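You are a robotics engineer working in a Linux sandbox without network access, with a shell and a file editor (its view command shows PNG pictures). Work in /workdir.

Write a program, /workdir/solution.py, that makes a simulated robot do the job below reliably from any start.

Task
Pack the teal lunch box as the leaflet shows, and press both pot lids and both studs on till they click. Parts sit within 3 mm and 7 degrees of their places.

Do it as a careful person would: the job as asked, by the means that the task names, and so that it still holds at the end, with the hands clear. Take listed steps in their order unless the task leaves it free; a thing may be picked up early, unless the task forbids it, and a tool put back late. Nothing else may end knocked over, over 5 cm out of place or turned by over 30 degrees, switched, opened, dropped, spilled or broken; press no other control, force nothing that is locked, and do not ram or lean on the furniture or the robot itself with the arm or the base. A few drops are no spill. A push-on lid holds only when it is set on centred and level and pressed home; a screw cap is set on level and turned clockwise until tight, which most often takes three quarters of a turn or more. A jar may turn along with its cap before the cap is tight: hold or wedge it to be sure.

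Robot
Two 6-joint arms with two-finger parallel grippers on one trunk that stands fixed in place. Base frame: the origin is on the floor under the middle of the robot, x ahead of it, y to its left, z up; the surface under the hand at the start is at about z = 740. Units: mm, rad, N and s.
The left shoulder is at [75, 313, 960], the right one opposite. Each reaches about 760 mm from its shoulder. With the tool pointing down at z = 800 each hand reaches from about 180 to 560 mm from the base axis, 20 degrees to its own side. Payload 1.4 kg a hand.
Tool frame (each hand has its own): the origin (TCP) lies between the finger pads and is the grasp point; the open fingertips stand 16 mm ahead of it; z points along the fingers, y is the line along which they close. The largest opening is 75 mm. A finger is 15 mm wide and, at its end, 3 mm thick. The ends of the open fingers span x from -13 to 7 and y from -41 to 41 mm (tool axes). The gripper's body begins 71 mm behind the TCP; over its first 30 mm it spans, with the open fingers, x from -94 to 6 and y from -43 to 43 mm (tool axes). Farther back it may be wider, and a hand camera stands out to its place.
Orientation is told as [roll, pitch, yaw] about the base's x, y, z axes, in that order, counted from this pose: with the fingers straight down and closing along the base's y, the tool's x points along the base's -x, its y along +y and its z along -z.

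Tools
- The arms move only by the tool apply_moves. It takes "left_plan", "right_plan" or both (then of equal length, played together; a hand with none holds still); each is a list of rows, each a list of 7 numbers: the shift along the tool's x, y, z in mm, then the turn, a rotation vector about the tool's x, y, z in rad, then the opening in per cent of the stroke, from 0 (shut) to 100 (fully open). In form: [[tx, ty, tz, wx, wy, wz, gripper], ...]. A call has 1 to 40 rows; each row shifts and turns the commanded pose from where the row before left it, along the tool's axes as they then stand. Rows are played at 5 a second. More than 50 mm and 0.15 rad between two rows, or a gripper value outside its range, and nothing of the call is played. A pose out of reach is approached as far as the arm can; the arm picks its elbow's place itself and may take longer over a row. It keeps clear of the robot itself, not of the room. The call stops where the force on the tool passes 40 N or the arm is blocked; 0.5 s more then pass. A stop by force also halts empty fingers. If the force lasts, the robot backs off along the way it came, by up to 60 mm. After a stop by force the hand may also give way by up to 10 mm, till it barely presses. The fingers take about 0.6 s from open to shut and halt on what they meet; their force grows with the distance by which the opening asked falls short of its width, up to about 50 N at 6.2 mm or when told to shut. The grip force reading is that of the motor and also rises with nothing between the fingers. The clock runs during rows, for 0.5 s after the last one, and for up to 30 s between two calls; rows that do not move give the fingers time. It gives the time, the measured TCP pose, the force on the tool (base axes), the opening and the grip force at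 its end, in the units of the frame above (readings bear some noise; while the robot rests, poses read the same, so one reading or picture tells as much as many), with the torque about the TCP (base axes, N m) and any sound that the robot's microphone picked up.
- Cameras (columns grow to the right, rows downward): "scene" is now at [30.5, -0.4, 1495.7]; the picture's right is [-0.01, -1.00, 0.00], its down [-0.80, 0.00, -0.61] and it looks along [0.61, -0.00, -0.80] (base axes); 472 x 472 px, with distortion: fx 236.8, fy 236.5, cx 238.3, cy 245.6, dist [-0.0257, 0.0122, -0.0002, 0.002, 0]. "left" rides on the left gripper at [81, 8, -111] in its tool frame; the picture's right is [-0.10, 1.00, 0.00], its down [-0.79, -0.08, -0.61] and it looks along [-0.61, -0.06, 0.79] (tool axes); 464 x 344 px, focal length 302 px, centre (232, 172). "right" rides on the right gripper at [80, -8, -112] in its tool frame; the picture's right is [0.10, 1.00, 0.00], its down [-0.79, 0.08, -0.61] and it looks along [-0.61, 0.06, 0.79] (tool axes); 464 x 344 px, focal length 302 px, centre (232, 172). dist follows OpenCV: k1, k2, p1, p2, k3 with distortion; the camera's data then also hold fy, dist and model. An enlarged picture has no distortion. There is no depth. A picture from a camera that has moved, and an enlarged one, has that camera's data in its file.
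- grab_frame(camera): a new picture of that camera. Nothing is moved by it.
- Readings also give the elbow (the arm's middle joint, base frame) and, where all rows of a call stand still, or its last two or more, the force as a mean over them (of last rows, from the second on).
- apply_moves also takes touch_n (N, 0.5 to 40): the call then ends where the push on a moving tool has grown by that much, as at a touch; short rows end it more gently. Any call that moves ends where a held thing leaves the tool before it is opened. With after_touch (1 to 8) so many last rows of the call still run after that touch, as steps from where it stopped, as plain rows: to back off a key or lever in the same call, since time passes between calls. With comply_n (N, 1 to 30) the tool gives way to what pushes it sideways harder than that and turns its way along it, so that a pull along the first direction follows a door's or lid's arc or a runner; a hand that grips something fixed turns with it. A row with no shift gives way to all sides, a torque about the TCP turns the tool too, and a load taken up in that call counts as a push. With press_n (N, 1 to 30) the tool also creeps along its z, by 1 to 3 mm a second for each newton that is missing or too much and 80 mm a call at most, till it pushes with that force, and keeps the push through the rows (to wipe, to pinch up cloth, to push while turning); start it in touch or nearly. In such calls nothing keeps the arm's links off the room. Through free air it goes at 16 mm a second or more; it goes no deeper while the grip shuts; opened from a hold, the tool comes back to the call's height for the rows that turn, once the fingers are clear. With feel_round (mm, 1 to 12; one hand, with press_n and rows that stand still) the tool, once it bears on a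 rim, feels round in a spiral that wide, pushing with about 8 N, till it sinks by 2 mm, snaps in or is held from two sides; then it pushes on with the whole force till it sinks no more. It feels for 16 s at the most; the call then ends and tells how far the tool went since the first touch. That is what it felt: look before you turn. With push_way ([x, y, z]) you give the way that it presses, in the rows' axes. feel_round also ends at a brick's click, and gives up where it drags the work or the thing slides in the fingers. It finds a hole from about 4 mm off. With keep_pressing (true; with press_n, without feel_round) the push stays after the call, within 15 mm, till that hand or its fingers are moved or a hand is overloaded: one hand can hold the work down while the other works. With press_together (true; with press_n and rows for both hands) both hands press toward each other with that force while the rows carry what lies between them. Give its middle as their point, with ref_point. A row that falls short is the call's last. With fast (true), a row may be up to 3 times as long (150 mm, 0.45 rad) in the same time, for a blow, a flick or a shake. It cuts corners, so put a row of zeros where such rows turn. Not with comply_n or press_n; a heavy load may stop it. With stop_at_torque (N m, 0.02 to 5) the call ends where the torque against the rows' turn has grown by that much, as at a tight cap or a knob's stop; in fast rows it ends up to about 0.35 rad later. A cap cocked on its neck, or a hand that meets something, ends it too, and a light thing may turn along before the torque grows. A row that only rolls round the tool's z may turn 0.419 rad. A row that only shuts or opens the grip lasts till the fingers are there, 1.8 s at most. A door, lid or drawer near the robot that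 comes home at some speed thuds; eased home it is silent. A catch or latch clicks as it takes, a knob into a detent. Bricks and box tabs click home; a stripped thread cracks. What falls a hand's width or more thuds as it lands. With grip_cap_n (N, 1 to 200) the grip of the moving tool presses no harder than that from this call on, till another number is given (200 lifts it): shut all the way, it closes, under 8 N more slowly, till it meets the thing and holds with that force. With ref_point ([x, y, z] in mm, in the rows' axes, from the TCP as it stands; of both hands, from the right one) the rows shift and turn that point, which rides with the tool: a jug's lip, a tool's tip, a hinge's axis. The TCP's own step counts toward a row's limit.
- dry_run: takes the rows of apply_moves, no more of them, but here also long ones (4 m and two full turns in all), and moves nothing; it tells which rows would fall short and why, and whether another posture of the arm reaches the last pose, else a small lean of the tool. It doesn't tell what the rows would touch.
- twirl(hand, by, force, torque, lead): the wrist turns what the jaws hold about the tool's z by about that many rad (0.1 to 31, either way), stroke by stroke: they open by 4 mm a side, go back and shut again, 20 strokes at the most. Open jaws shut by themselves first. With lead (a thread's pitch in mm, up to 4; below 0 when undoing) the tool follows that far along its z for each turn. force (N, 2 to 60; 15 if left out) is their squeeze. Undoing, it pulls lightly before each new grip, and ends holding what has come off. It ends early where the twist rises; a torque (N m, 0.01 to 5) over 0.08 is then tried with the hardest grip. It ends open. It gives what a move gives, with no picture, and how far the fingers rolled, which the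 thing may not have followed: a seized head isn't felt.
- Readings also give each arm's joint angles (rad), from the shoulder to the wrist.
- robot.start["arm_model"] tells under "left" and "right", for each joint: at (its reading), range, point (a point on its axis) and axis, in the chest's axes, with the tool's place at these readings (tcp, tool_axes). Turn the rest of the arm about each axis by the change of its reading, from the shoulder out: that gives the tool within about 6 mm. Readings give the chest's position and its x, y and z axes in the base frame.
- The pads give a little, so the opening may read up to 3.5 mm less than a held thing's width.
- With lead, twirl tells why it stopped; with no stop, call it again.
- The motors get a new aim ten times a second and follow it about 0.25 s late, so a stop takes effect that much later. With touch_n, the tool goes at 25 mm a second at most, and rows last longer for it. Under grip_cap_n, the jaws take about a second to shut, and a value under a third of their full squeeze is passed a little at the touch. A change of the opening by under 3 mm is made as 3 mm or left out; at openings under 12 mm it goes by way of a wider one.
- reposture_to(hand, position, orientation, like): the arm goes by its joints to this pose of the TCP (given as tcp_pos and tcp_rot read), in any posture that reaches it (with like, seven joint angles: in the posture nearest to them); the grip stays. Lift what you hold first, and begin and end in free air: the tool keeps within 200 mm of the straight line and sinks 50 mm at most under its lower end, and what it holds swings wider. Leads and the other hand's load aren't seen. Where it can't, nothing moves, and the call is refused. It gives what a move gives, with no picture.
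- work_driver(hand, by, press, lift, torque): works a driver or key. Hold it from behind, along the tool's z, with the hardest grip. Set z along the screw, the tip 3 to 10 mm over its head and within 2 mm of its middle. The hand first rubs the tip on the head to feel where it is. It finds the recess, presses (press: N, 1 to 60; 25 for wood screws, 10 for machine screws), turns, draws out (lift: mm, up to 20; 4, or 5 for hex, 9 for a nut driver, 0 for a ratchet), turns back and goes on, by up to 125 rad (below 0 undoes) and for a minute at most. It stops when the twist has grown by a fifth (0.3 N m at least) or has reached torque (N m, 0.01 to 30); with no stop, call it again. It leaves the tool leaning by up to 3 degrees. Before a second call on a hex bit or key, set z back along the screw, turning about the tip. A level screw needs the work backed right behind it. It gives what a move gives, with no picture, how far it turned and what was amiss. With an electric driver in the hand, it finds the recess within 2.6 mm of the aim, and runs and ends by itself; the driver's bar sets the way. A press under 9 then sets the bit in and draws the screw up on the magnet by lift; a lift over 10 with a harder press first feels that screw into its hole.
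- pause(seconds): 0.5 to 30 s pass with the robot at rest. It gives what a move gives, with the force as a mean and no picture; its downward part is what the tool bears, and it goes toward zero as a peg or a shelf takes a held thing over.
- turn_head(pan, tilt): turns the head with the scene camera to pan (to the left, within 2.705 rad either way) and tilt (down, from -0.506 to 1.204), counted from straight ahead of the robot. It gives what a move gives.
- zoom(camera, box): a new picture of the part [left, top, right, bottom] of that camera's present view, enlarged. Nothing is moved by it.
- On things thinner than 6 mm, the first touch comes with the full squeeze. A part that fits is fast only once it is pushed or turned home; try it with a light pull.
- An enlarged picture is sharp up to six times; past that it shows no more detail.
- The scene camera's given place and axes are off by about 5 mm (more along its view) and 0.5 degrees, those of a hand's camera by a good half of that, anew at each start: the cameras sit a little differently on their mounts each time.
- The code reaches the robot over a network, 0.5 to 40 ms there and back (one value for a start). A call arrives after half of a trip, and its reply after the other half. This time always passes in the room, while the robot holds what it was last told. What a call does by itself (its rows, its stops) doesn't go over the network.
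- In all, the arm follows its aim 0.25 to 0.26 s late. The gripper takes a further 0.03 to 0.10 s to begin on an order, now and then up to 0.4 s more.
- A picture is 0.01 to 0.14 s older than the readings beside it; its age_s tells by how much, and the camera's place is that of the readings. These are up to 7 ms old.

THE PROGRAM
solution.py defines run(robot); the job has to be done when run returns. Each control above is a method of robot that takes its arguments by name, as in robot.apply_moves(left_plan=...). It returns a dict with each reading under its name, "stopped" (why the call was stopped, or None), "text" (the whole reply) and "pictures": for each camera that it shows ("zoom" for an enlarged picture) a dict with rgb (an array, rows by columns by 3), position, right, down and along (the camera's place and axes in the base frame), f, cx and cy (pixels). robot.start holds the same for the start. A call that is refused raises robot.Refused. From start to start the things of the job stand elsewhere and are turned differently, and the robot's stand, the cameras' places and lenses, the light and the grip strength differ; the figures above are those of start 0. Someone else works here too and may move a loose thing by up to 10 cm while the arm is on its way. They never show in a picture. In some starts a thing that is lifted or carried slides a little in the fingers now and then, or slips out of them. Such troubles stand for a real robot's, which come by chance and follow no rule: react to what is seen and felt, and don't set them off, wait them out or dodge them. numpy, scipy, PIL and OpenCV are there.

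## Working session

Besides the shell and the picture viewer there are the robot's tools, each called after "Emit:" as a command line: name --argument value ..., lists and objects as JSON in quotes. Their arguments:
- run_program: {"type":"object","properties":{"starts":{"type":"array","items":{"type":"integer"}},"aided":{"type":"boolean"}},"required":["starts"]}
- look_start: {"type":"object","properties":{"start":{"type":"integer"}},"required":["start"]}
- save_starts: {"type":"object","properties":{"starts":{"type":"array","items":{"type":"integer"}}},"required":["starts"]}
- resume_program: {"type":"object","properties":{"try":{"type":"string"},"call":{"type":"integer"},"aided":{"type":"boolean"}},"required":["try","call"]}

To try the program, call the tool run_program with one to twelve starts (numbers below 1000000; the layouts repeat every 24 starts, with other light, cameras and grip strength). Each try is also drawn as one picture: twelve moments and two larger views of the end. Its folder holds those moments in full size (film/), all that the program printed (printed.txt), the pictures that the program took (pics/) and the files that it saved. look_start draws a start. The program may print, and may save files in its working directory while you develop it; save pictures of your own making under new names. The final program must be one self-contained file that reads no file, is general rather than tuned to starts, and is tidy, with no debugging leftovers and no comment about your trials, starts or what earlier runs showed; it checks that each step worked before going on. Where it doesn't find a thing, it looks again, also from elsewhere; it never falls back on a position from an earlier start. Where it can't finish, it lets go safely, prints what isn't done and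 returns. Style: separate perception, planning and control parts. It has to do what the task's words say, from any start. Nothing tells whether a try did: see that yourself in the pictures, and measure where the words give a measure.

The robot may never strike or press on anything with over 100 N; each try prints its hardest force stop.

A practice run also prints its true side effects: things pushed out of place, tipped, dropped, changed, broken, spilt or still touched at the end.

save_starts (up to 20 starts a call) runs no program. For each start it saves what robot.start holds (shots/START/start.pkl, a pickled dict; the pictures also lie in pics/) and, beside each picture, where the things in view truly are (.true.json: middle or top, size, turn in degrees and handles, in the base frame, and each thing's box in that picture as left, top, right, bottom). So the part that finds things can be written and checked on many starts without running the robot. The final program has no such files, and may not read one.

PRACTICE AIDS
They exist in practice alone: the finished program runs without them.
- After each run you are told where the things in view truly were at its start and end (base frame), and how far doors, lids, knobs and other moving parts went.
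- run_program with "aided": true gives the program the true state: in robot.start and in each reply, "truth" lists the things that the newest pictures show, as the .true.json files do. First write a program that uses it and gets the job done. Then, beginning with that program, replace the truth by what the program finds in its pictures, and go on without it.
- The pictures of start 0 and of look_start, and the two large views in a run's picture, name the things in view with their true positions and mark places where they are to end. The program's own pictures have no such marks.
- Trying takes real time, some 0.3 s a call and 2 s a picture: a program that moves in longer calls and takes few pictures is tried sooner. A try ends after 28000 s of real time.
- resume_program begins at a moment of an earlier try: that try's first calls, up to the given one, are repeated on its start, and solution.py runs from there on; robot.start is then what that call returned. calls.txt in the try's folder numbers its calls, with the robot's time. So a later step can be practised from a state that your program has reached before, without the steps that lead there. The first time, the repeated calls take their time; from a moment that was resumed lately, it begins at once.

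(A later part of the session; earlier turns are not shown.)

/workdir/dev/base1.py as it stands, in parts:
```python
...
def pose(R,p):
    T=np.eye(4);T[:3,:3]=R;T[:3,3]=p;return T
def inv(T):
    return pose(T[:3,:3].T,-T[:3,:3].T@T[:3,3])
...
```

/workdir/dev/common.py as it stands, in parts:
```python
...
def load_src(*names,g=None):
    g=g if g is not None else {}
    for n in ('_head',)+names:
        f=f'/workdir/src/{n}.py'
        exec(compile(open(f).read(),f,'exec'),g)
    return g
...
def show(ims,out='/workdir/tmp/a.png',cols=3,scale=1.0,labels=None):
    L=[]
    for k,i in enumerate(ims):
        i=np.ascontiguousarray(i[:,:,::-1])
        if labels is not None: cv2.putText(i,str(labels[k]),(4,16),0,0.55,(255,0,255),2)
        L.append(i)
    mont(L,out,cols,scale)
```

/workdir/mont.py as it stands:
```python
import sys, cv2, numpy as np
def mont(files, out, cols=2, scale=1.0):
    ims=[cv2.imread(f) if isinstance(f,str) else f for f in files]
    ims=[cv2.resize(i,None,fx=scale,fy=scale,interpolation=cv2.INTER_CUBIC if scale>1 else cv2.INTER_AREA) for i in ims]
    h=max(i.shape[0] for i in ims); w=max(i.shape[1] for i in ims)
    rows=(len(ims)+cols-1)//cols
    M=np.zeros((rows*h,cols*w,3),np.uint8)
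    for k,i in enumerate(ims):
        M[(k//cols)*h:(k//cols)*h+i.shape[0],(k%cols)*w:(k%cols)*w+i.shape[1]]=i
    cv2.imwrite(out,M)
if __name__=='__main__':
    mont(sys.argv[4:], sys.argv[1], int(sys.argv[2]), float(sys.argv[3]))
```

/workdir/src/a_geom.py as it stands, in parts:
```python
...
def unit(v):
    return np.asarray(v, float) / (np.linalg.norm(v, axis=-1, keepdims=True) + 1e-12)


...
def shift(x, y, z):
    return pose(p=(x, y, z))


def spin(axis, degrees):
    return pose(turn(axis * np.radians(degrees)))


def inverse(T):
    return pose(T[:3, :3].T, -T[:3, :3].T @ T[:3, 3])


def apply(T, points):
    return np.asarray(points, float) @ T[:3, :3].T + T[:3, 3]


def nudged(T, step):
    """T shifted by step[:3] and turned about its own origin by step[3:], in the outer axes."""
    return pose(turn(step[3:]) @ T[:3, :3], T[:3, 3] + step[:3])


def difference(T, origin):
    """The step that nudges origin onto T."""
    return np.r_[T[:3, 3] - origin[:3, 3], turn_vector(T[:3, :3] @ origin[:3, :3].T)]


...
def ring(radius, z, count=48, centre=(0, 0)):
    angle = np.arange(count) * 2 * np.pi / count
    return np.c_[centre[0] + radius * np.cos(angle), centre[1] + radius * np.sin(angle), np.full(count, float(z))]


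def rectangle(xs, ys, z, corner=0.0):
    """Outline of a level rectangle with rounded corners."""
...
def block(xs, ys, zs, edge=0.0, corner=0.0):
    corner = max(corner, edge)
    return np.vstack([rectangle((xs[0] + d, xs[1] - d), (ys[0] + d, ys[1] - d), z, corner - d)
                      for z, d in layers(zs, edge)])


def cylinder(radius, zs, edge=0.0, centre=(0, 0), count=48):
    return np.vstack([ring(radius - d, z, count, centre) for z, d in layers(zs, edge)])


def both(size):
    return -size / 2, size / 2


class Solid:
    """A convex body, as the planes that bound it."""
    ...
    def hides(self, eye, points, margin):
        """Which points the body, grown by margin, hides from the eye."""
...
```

View /workdir/tmp/a.png

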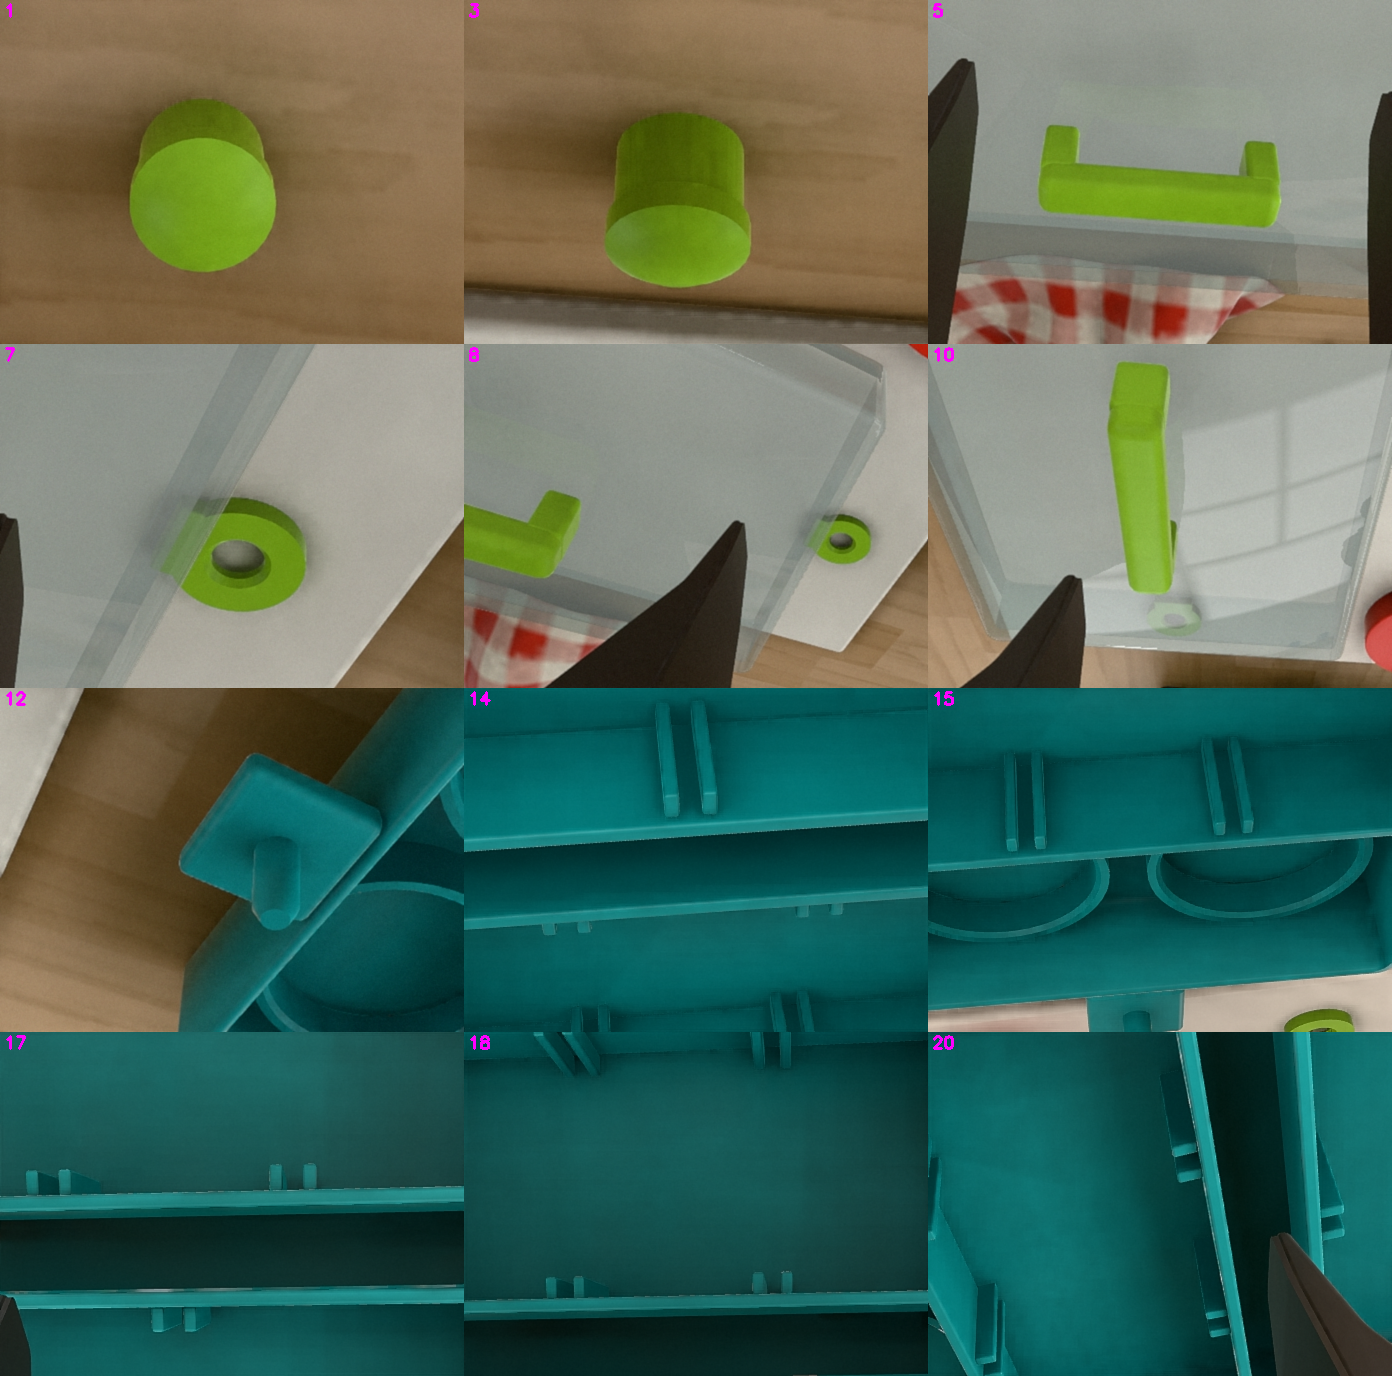

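View /workdir/tmp/b.png

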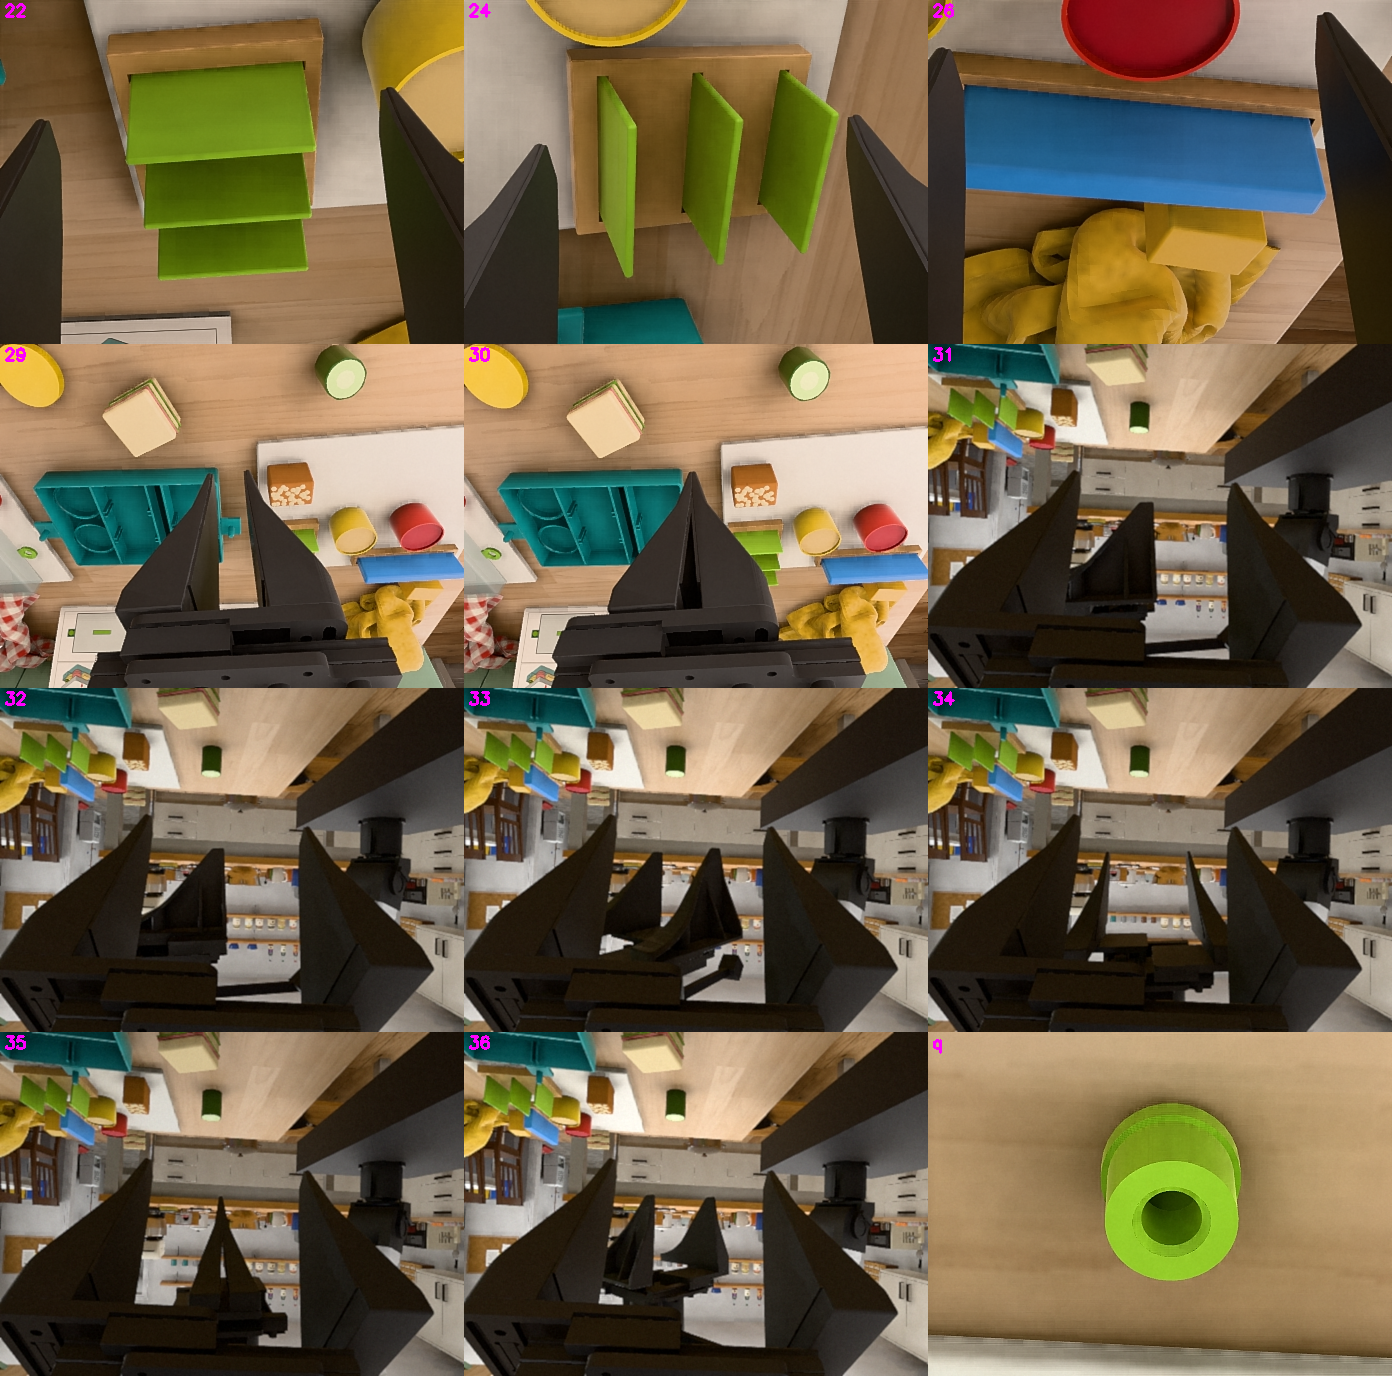

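```bash
cd /workdir; cat > dev/vis0.py <<'EOF'
from common import *
load_src('a_geom',g=globals())
from scipy.ndimage import gaussian_filter1d
class View:
    def __init__(s,p):
        s.rgb=p['rgb'].astype(np.float32);s.f,s.cx,s.cy=p['f'],p['cx'],p['cy'];s.p=p
        R=np.array([p['right'],p['down'],p['along']]).T;u,_,vt=np.linalg.svd(R)
        s.T=pose(u@vt,p['position']);s.T0=s.T.copy();s.h,s.w=s.rgb.shape[:2]
    def pix(s,c): return c[...,:2]/c[...,2:]*s.f+[s.cx,s.cy]
def hsv(c):
    sh=c.shape;o=cv2.cvtColor(np.ascontiguousarray(c.reshape(-1,1,3)/255,np.float32),cv2.COLOR_RGB2HSV).reshape(sh);return o[...,0],o[...,1],o[...,2]
def win(x,lo,hi,soft): return np.clip((x-lo)/soft+1,0,1)*np.clip((hi-x)/soft+1,0,1)
def member(name,c):
    h,s,v=hsv(c)
    if name=='teal': return win(h,165,195,10)*win(s,.35,1,.15)
    if name=='lime': return win(h,65,100,8)*win(s,.55,1,.15)
    if name=='blue': return win(h,200,222,8)*win(s,.45,1,.15)
    if name=='white': return win(s,0,.17,.08)*win(v,.4,1,.1)
    if name=='wood': return win(h,25,42,4)*win(s,.55,.9,.08)
    if name=='black': return win(s,0,.4,.15)*win(v,0,.33,.08)
def sample(view,M,V,spacing=6):
    c=apply(M,V)
    if (c[:,2]<20).any(): return None
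    uv=view.pix(c);idx=cv2.convexHull(uv.astype(np.float32),returnPoints=False).ravel()
    if len(idx)<3: return None
    j=np.roll(idx,-1);d=uv[j]-uv[idx];L=np.linalg.norm(d,axis=1);cum=np.r_[0,np.cumsum(L)]
    t=np.arange(spacing/2,cum[-1],spacing);k=np.searchsorted(cum,t,side='right')-1;a=(t-cum[k])/L[k]
    za,zb=c[idx[k],2],c[j[k],2];sh=a*za/(a*za+(1-a)*zb)
    n=np.c_[d[k,1],-d[k,0]]/L[k,None];p=uv[idx[k]]+a[:,None]*d[k]
    n*=np.sign(np.sum(n*(p-uv[idx].mean(0)),1))[:,None]
    return idx[k],j[k],sh,p,n
def measure(view,p,n,rule,reach,off=(1.5,3.0)):
    m=int(off[1]*2)+1;t=np.arange(-int(reach*2)-m,int(reach*2)+m+1)*.5;tan=n[:,::-1]*[1,-1]
    prof=0
    for k in(-1.5,0,1.5):
        q=(p[:,None]+k*tan[:,None]+t[None,:,None]*n[:,None]-PIXOFF).astype(np.float32)
        prof=prof+cv2.remap(view.rgb,q[...,0],q[...,1],cv2.INTER_LINEAR,borderMode=cv2.BORDER_REPLICATE)/3
    g=gaussian_filter1d(prof,1.4,axis=1,order=1)*2
    ks=range(int(off[0]*2),int(off[1]*2)+1)
    ins=np.mean([np.roll(prof,k,1) for k in ks],0);out=np.mean([np.roll(prof,-k,1) for k in ks],0)
    ax=unit(out-ins);cls,kind=rule
    G=np.linalg.norm(g,axis=2)
    if kind=='sil':
        S=member(cls,ins)*(1-member(cls,out))
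        if cls!='black': S=S*(1-member('black',out))
    else:
        S=member(cls,ins)*member(cls,out);G=np.maximum(g[...,1]*(-1 if kind=='bright' else 1),0)
    pk=(G>=np.roll(G,1,1))&(G>np.roll(G,-1,1));pk[:,:m]=pk[:,-m:]=False
    sc=pk*S*np.minimum(G,12)*np.exp(-.5*(t/(reach*.7))**2)
    b=sc.argmax(1);r=np.arange(len(b));b=np.clip(b,1,len(t)-2)
    a0,a1,a2=G[r,b-1],G[r,b],G[r,b+1]
    d=t[b]+.25*(a0-a2)/np.minimum(a0-2*a1+a2,-1e-6)
    ok=(sc[r,b]>1.0)&(S[r,b]>.4)
    return d,ok
PIXOFF=0.5
def visible(view,M,P,solids,margin=-0.35):
    eye=inverse(M)[:3,3];hid=np.zeros(len(P),bool)
    for s in solids: hid|=s.hides(eye,P,margin)
    return ~hid
def observe(view,M,outl,solids,reach,spacing=6):
    O=[]
    z=view.f/301.5
    for k,(V,rule) in enumerate(outl):
        s=sample(view,M,V,spacing)
        if s is None: continue
        i,j,sh,p,n=s;P=V[i]*(1-sh[:,None])+V[j]*sh[:,None]
        ok=(p[:,0]>4)&(p[:,0]<view.w-4)&(p[:,1]>4)&(p[:,1]<view.h-4)
        if not ok.any(): continue
        c=apply(M,P)
        if rule[1]=='sil':
            o=c+np.c_[n,np.zeros(len(n))]*c[:,2:]/view.f*3;far=apply(inverse(M),o*3)
            ok&=visible(view,M,far,solids,0)
        else: ok&=visible(view,M,P+[0,0,.3],solids)
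        if not ok.any(): continue
        d,good=measure(view,p[ok],n[ok],rule,reach)
        w=np.flatnonzero(ok)[good]
        O.append((k,i[w],j[w],sh[w],p[w]+d[good,None]*n[w],n[w],p[ok]))
    return O
def resid(view,M,outl,O):
    R=[]
    for k,i,j,sh,q,n,_ in O:
        V=outl[k][0];P=V[i]*(1-sh[:,None])+V[j]*sh[:,None]
        R.append(np.sum((view.pix(apply(M,P))-q)*n,1))
    return np.concatenate(R) if R else np.zeros(0)
def draw(view,M,outl,O,scale=2):
    im=cv2.resize(view.p['rgb'],None,fx=scale,fy=scale,interpolation=cv2.INTER_CUBIC)
    for o in O:
        r=resid(view,M,outl,[o])
        for p in o[6]: cv2.circle(im,tuple(int(x) for x in p*scale),1,(255,255,0),-1)
        for q,e in zip(o[4],r): cv2.circle(im,tuple(int(x) for x in q*scale),1,(255,0,255) if abs(e)<1 else (255,0,0),-1)
    return im
def fitpose(view,M,outl,solids,reaches=(20,12,6,3,2),prior=(10,.08),pivot=None):
    M0=M.copy()
    for reach in reaches:
        O=observe(view,M,outl if reach<8*max(1,view.f/600) else [o if o[1][1]=='sil' else (o[0][:1],o[1]) for o in outl],solids,reach)
        ol=outl
        def mk(x): return nudged(M,x*[1,1,1,.01,.01,.01])
        def f(x):
            d=difference(mk(x),M0);return np.r_[resid(view,mk(x),ol,O),d[:3]/prior[0],d[3:]/prior[1]]
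        M=mk(least_squares(f,np.zeros(6),loss='cauchy',f_scale=max(.5,reach/5)).x)
    return M,O
EOF
cat > dev/boxfit.py <<'EOF'
from vis0 import *
import vis0
par=dict(L=217,W=146,H=30,wall=3,cr=4,er=1,p1=-40,p2=-21.5,p3=43,pt=2.5,ph=30,tabw=26,tabz=30,tabt=4,pegx=122,pegr=3.7,ringx=76,ringy=34.5,ro=30,ri=27,rh=15,ribh=26,ribd=4,ribw=2,gap=4,sy=23.5,end=135,pegz=50)
def model(p):
    p=type('P',(),p)
    outl=[];sol=[]
    body=block(both(p.L),both(p.W),(0,p.H),p.er,p.cr);outl.append((body,('teal','sil')))
    l,w=p.L/2-p.wall,p.W/2-p.wall
    outl.append((rectangle((-l,l),(-w,w),p.H,1),('teal','dark')))
    for x in(p.p1,p.p2,p.p3):
        outl.append((rectangle((x-p.pt/2,x+p.pt/2),(-w-1,w+1),p.ph),('teal','bright')));sol.append(block((x-p.pt/2,x+p.pt/2),(-w,w),(0,p.ph)))
    for s in(-1,1):
        xs=sorted((s*(p.L/2-1),s*p.end))
        t=block(xs,both(p.tabw),(p.tabz-p.tabt,p.tabz),1,1.5);outl.append((t,('teal','sil')));sol.append(t)
        g=np.vstack([cylinder(p.pegr,(p.tabz,p.pegz-2),centre=(s*p.pegx,0),count=24),ring(p.pegr-1,p.pegz,24,(s*p.pegx,0))]);outl.append((g,('teal','sil')));sol.append(g)
        outl.append((ring(p.ro,p.rh,48,(p.ringx,s*p.ringy)),('teal','bright')))
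        outl.append((ring(p.ri,p.rh,48,(p.ringx,s*p.ringy)),('teal','dark')))
        sol.append(block(sorted((s*l,s*p.L/2)),both(p.W-2),(0,p.H)));sol.append(block(both(p.L-2),sorted((s*w,s*p.W/2)),(0,p.H)))
    sol.append(block(both(p.L-2),both(p.W-2),(0,2)))
    for y,x0,x1 in((0,-l,p.p1-p.pt/2),(p.sy,p.p2+p.pt/2,p.p3-p.pt/2),(-p.sy,p.p2+p.pt/2,p.p3-p.pt/2)):
        for xs in((x0,x0+p.ribd),(x1-p.ribd,x1)):
            for s in(-1,1):
                ys=sorted((y+s*p.gap/2,y+s*(p.gap/2+p.ribw)))
                outl.append((rectangle(xs,ys,p.ribh),('teal','bright')))
    return outl,sol
if __name__=='__main__':
    Vs=[]
    for run,fn,B in(('005_start0',old_pics,(513,111,-93)),('005_start4',old_pics,(491,107,-93)),('005_start7',old_pics,(515,112,-90)),('006_start0',new_pics,(513,111,-93)),('006_start8',new_pics,(462,63,-88))):
        log,P=fn('/workdir/runs/'+run);B=shift(B[0],B[1],740)@spin(EZ,B[2])
        outl,sol=model(par);sol=[Solid(s) for s in sol]
        last=None
        for k,p in enumerate(P):
            if fn is new_pics and not 11<=k<=20: continue
            if fn is old_pics and (p['zoom'] and k>2): continue
            v=View(p);v.B=B;v.name=(run,k,p['camera'],p['zoom'])
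            if p['zoom'] and p['camera']!='scene': v.M=last.M;v.parent=last
            elif p['zoom'] and k>0: v.M=last.M;v.parent=last
            else:
                v.M,O=fitpose(v,inverse(v.T)@B,outl,sol,(40,25,12,6,3,2));v.parent=v;last=v
                r=resid(v,v.M,outl,O);print(v.name,len(r),np.median(abs(r)).round(2),difference(B@inverse(v.M),v.T0)*[1,1,1,57.3,57.3,57.3])
            Vs.append(v)
    pickle.dump(Vs,open('/workdir/tmp/boxviews.pkl','wb'))
EOF
cd dev; time python3 boxfit.py
```

```text
('005_start0', 0, 'scene', True) 599 0.27 [ -1.83  -0.05 -16.52  -0.07  -0.83   0.31]
('005_start0', 3, 'left', False) 313 0.34 [ -8.71 -10.15  -8.5   -0.66  -4.37   1.37]
('005_start0', 4, 'left', False) 302 0.25 [-6.25 -9.62 -7.38 -0.81 -4.04  1.13]
('005_start0', 5, 'left', False) 307 0.42 [-10.59 -12.97  -5.1    0.81  -5.04   1.93]
('005_start0', 6, 'left', False) 342 0.45 [-10.22  -6.82  -8.79  -1.26  -5.14   1.03]
('005_start0', 7, 'left', False) 384 0.57 [-7.63 -8.13 -1.94 -1.57 -3.42  1.29]
('005_start0', 8, 'left', False) 381 0.3 [-11.14  -8.8    1.03  -1.28  -3.58   1.42]
('005_start0', 10, 'left', False) 354 0.32 [-10.03  -7.06   4.34  -0.21  -3.44   1.44]
('005_start0', 11, 'left', False) 308 0.8 [-6.72  4.55  0.63 -2.67 -2.9   1.3 ]
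('005_start0', 12, 'left', False) 425 0.37 [-4.6  -1.14  1.18 -1.16 -3.61  1.37]
('005_start0', 13, 'left', False) 420 0.34 [-9.87 -0.85 -0.19  0.15 -3.71  1.28]
('005_start0', 15, 'left', False) 400 0.33 [-8.95  0.59  1.78  0.06 -3.33  1.15]
('005_start0', 16, 'left', False) 308 0.35 [-8.73 -8.28 -9.58 -1.04 -4.39  1.55]
('005_start0', 17, 'left', False) 178 0.33 [-18.7   -6.71  -8.64   0.12  -5.67   1.34]
('005_start0', 19, 'left', False) 235 0.47 [-4.02 -1.96  6.56 -0.2  -2.35  0.78]
('005_start4', 0, 'scene', True) 516 0.23 [ -7.83   4.55 -19.16  -0.32  -1.46  -0.07]
('005_start4', 3, 'left', False) 250 0.36 [ 0.5  -0.48 -2.99  2.54  1.21 -0.3 ]
('005_start4', 4, 'left', False) 265 0.43 [ 1.39  1.98 -5.94  2.19  1.04 -0.19]
('005_start4', 5, 'left', False) 291 0.41 [ 2.38 -1.4   0.59  2.6   2.13 -0.06]
('005_start4', 6, 'left', False) 324 0.37 [ 2.26  3.59 -4.98  2.19  0.99 -0.59]
('005_start4', 7, 'left', False) 337 0.46 [ 3.58  2.17  0.55  2.68  2.31 -0.18]
('005_start4', 8, 'left', False) 353 0.4 [ 6.74  1.   -3.79  1.49  1.81 -0.48]
('005_start4', 10, 'left', False) 325 0.41 [ 8.01  3.21 -5.49  0.97  2.69 -0.48]
('005_start4', 11, 'left', False) 285 0.67 [ 5.56 13.79 -7.62 -0.53  2.18 -0.2 ]
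('005_start4', 12, 'left', False) 420 0.55 [ 4.47  1.34 -6.36  1.79  2.82 -0.55]
('005_start4', 13, 'left', False) 458 0.41 [ 2.34 -5.96 -8.13  1.98  1.99 -0.4 ]
('005_start4', 15, 'left', False) 411 0.43 [ 5.38 -8.42 -7.86  1.92  2.71 -0.4 ]
('005_start4', 16, 'left', False) 262 0.44 [ 1.03 -1.87 -2.3   2.78  1.43 -0.05]
('005_start4', 17, 'left', False) 124 0.41 [-16.06   0.45  -5.85   1.65  -0.34  -0.08]
('005_start4', 19, 'left', False) 256 0.42 [11.62  5.88  2.95  0.47  3.6  -0.93]
('005_start7', 0, 'scene', True) 482 0.3 [ -4.64   0.68 -15.55  -0.31  -0.98  -0.07]
('005_start7', 3, 'left', False) 291 0.31 [-1.87 -6.94 -2.68  0.23  0.41  2.74]
('005_start7', 4, 'left', False) 269 0.25 [ 0.58 -4.54 -2.25  0.01  0.68  2.74]
('005_start7', 5, 'left', False) 323 0.41 [ 1.78 -7.33  2.21  0.53  1.32  3.09]
('005_start7', 6, 'left', False) 348 0.42 [-2.43 -0.89 -2.34 -0.49 -0.07  2.28]
('005_start7', 7, 'left', False) 354 0.4 [-5.28 -4.76 -0.44  0.43  0.85  2.63]
('005_start7', 8, 'left', False) 376 0.34 [-4.63  3.73 -4.86 -1.02  1.25  2.59]
('005_start7', 10, 'left', False) 345 0.31 [-4.43  4.72 -4.55 -1.09  1.76  2.57]
('005_start7', 11, 'left', False) 420 0.41 [-4.42  4.11 -4.45 -0.86  2.24  2.29]
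('005_start7', 12, 'left', False) 423 0.3 [ 9.69  1.42 -0.19 -0.19  1.77  2.87]
('005_start7', 13, 'left', False) 445 0.33 [ 8.21  2.35 -0.95 -0.    1.89  2.45]
('005_start7', 15, 'left', False) 418 0.34 [10.05  3.02 -0.09  0.05  2.44  2.4 ]
('005_start7', 16, 'left', False) 288 0.27 [-2.08 -5.89 -3.99  0.12  0.36  2.75]
('005_start7', 17, 'left', False) 158 0.31 [-13.2   -3.73  -2.45  -0.51  -1.09   2.81]
('005_start7', 19, 'left', False) 245 0.42 [ 1.03  5.81  1.5  -1.61  2.    2.23]
('006_start0', 11, 'right', False) 329 0.44 [  5.49 -11.     1.4   -0.63   2.47   2.19]
('006_start0', 13, 'left', False) 351 0.56 [-7.32 -2.63  3.   -1.22 -2.96  1.16]
('006_start0', 16, 'left', False) 322 0.53 [-10.26  -3.72  -5.79   1.75   0.68   1.16]
('006_start0', 19, 'left', False) 382 0.45 [ -9.14 -11.12  -5.58  -0.45  -4.8    1.58]
('006_start8', 11, 'right', False) 289 0.71 [-3.28  1.78 16.6  -2.12  1.58 -2.4 ]
('006_start8', 13, 'left', False) 355 0.6 [-0.19 -2.86  1.52 -0.21 -3.99 -0.5 ]
('006_start8', 16, 'left', False) 319 0.51 [-23.71 -10.47  -6.41   2.68  -4.82  -0.37]
('006_start8', 19, 'left', False) 346 0.6 [-13.26  -4.74  -8.87   1.62  -5.27  -0.19]
real	0m11.334s
user	0m10.872s
sys	0m0.541s
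```

```bash
cd /workdir; cat > dev/boxfit2.py <<'EOF'
from boxfit import *
import vis0
Vs=pickle.load(open('/workdir/tmp/boxviews.pkl','rb'))
free=[k for k in par if k not in('W',)]
for it,reach in enumerate((5,3,3,2,2)):
    outl,sol=model(par);sol=[Solid(s) for s in sol]
    alts=[model({**par,k:par[k]+.05})[0] for k in free]
    H=np.eye(len(free)+1)*.5;g=np.zeros(len(free)+1);allr=[];offs=[]
    for v in Vs:
        z=max(1,v.f/500)
        if v.parent is v: v.M,O=fitpose(v,v.M,outl,sol,(reach*z,))
        else:
            v.M=v.parent.M;O=observe(v,v.M,outl,sol,reach*z*1.3)
        r=resid(v,v.M,outl,O);v.O=O
        if len(r)<20: continue
        Jp=np.array([(resid(v,nudged(v.M,e*1e-4),outl,O)-r)/1e-4 for e in np.eye(6)]).T
        if v.parent is not v:
            N=np.vstack([o[5] for o in O]);offs.append(np.r_[v.f,np.linalg.lstsq(N[abs(r)<2*z],r[abs(r)<2*z],rcond=None)[0]])
        J=np.array([(resid(v,v.M,a,O)-r)/.05 for a in alts]+[np.concatenate([np.full(len(o[1]),1.*(outl[o[0]][1][1]!='dark')-.0)*2-1*0 if 0 else np.full(len(o[1]),1. if outl[o[0]][1][1]=='bright' else (-1. if outl[o[0]][1][1]=='dark' else 0.)) for o in O])]).T
        w=1/(1+(r/(.4*z))**2)/z
        Jp=Jp*np.sqrt(w)[:,None];J=J*np.sqrt(w)[:,None];rw=r*np.sqrt(w)
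        A=np.linalg.inv(Jp.T@Jp+np.diag([1,1,1,1e4,1e4,1e4])*(1e-3 if v.parent is v else 30));C=J.T@Jp
        H+=J.T@J-C@A@C.T;g+=J.T@rw-C@A@Jp.T@rw;allr.append(abs(r)/z)
    d=-np.linalg.solve(H,g)
    for k,x in zip(free,d): par[k]=par[k]+x
    print(it,np.median(np.concatenate(allr)).round(3),'bias',d[-1].round(2))
print({k:round(float(x),2) for k,x in par.items()});print(np.array(offs).T)
pickle.dump((Vs,par),open('/workdir/tmp/boxviews2.pkl','wb'))
show([draw(v,v.M,outl,v.O,1.5) for v in (Vs[0],Vs[5],Vs[13],[u for u in Vs if u.name[0]=='006_start0' and u.name[1]==15][0])],cols=2)
EOF
cd dev; time python3 boxfit2.py
```

```text
0 0.534 bias 0.18
1 0.329 bias 0.16
2 0.267 bias 0.14
3 0.217 bias 0.13
4 0.212 bias 0.12
{'L': 217.1, 'W': 146.0, 'H': 31.29, 'wall': 2.65, 'cr': 5.95, 'er': 1.55, 'p1': -41.72, 'p2': -22.76, 'p3': 42.17, 'pt': 2.72, 'ph': 29.87, 'tabw': 27.38, 'tabz': 31.35, 'tabt': 5.52, 'pegx': 122.25, 'pegr': 3.71, 'ringx': 74.76, 'ringy': 34.95, 'ro': 29.95, 'ri': 26.53, 'rh': 13.08, 'ribh': 27.36, 'ribd': 4.49, 'ribw': 2.21, 'gap': 4.28, 'sy': 24.02, 'end': 134.87, 'pegz': 47.26}
[[2521.9  2531.6  2328.8  2333.3  2091.2  2095.1  1152.4  1139.8  1127.4   926.1   786.    917.9  1139.8  1127.4  1115.3   934.4   790.4   909.8 ]
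 [   0.66    0.64    0.29   -0.27   -0.16    0.13   -0.43    0.27    0.09   -0.54   -0.75    0.01   -0.58    0.09    0.7     0.16    0.01   -0.3 ]
 [   0.48    0.15    1.07    0.51    0.68    0.7    -0.25   -0.41   -0.14   -0.21    0.05   -0.15    0.26   -0.67   -0.68    0.29    0.57   -0.47]]
real	0m17.659s
user	0m17.440s
sys	0m0.376s
```

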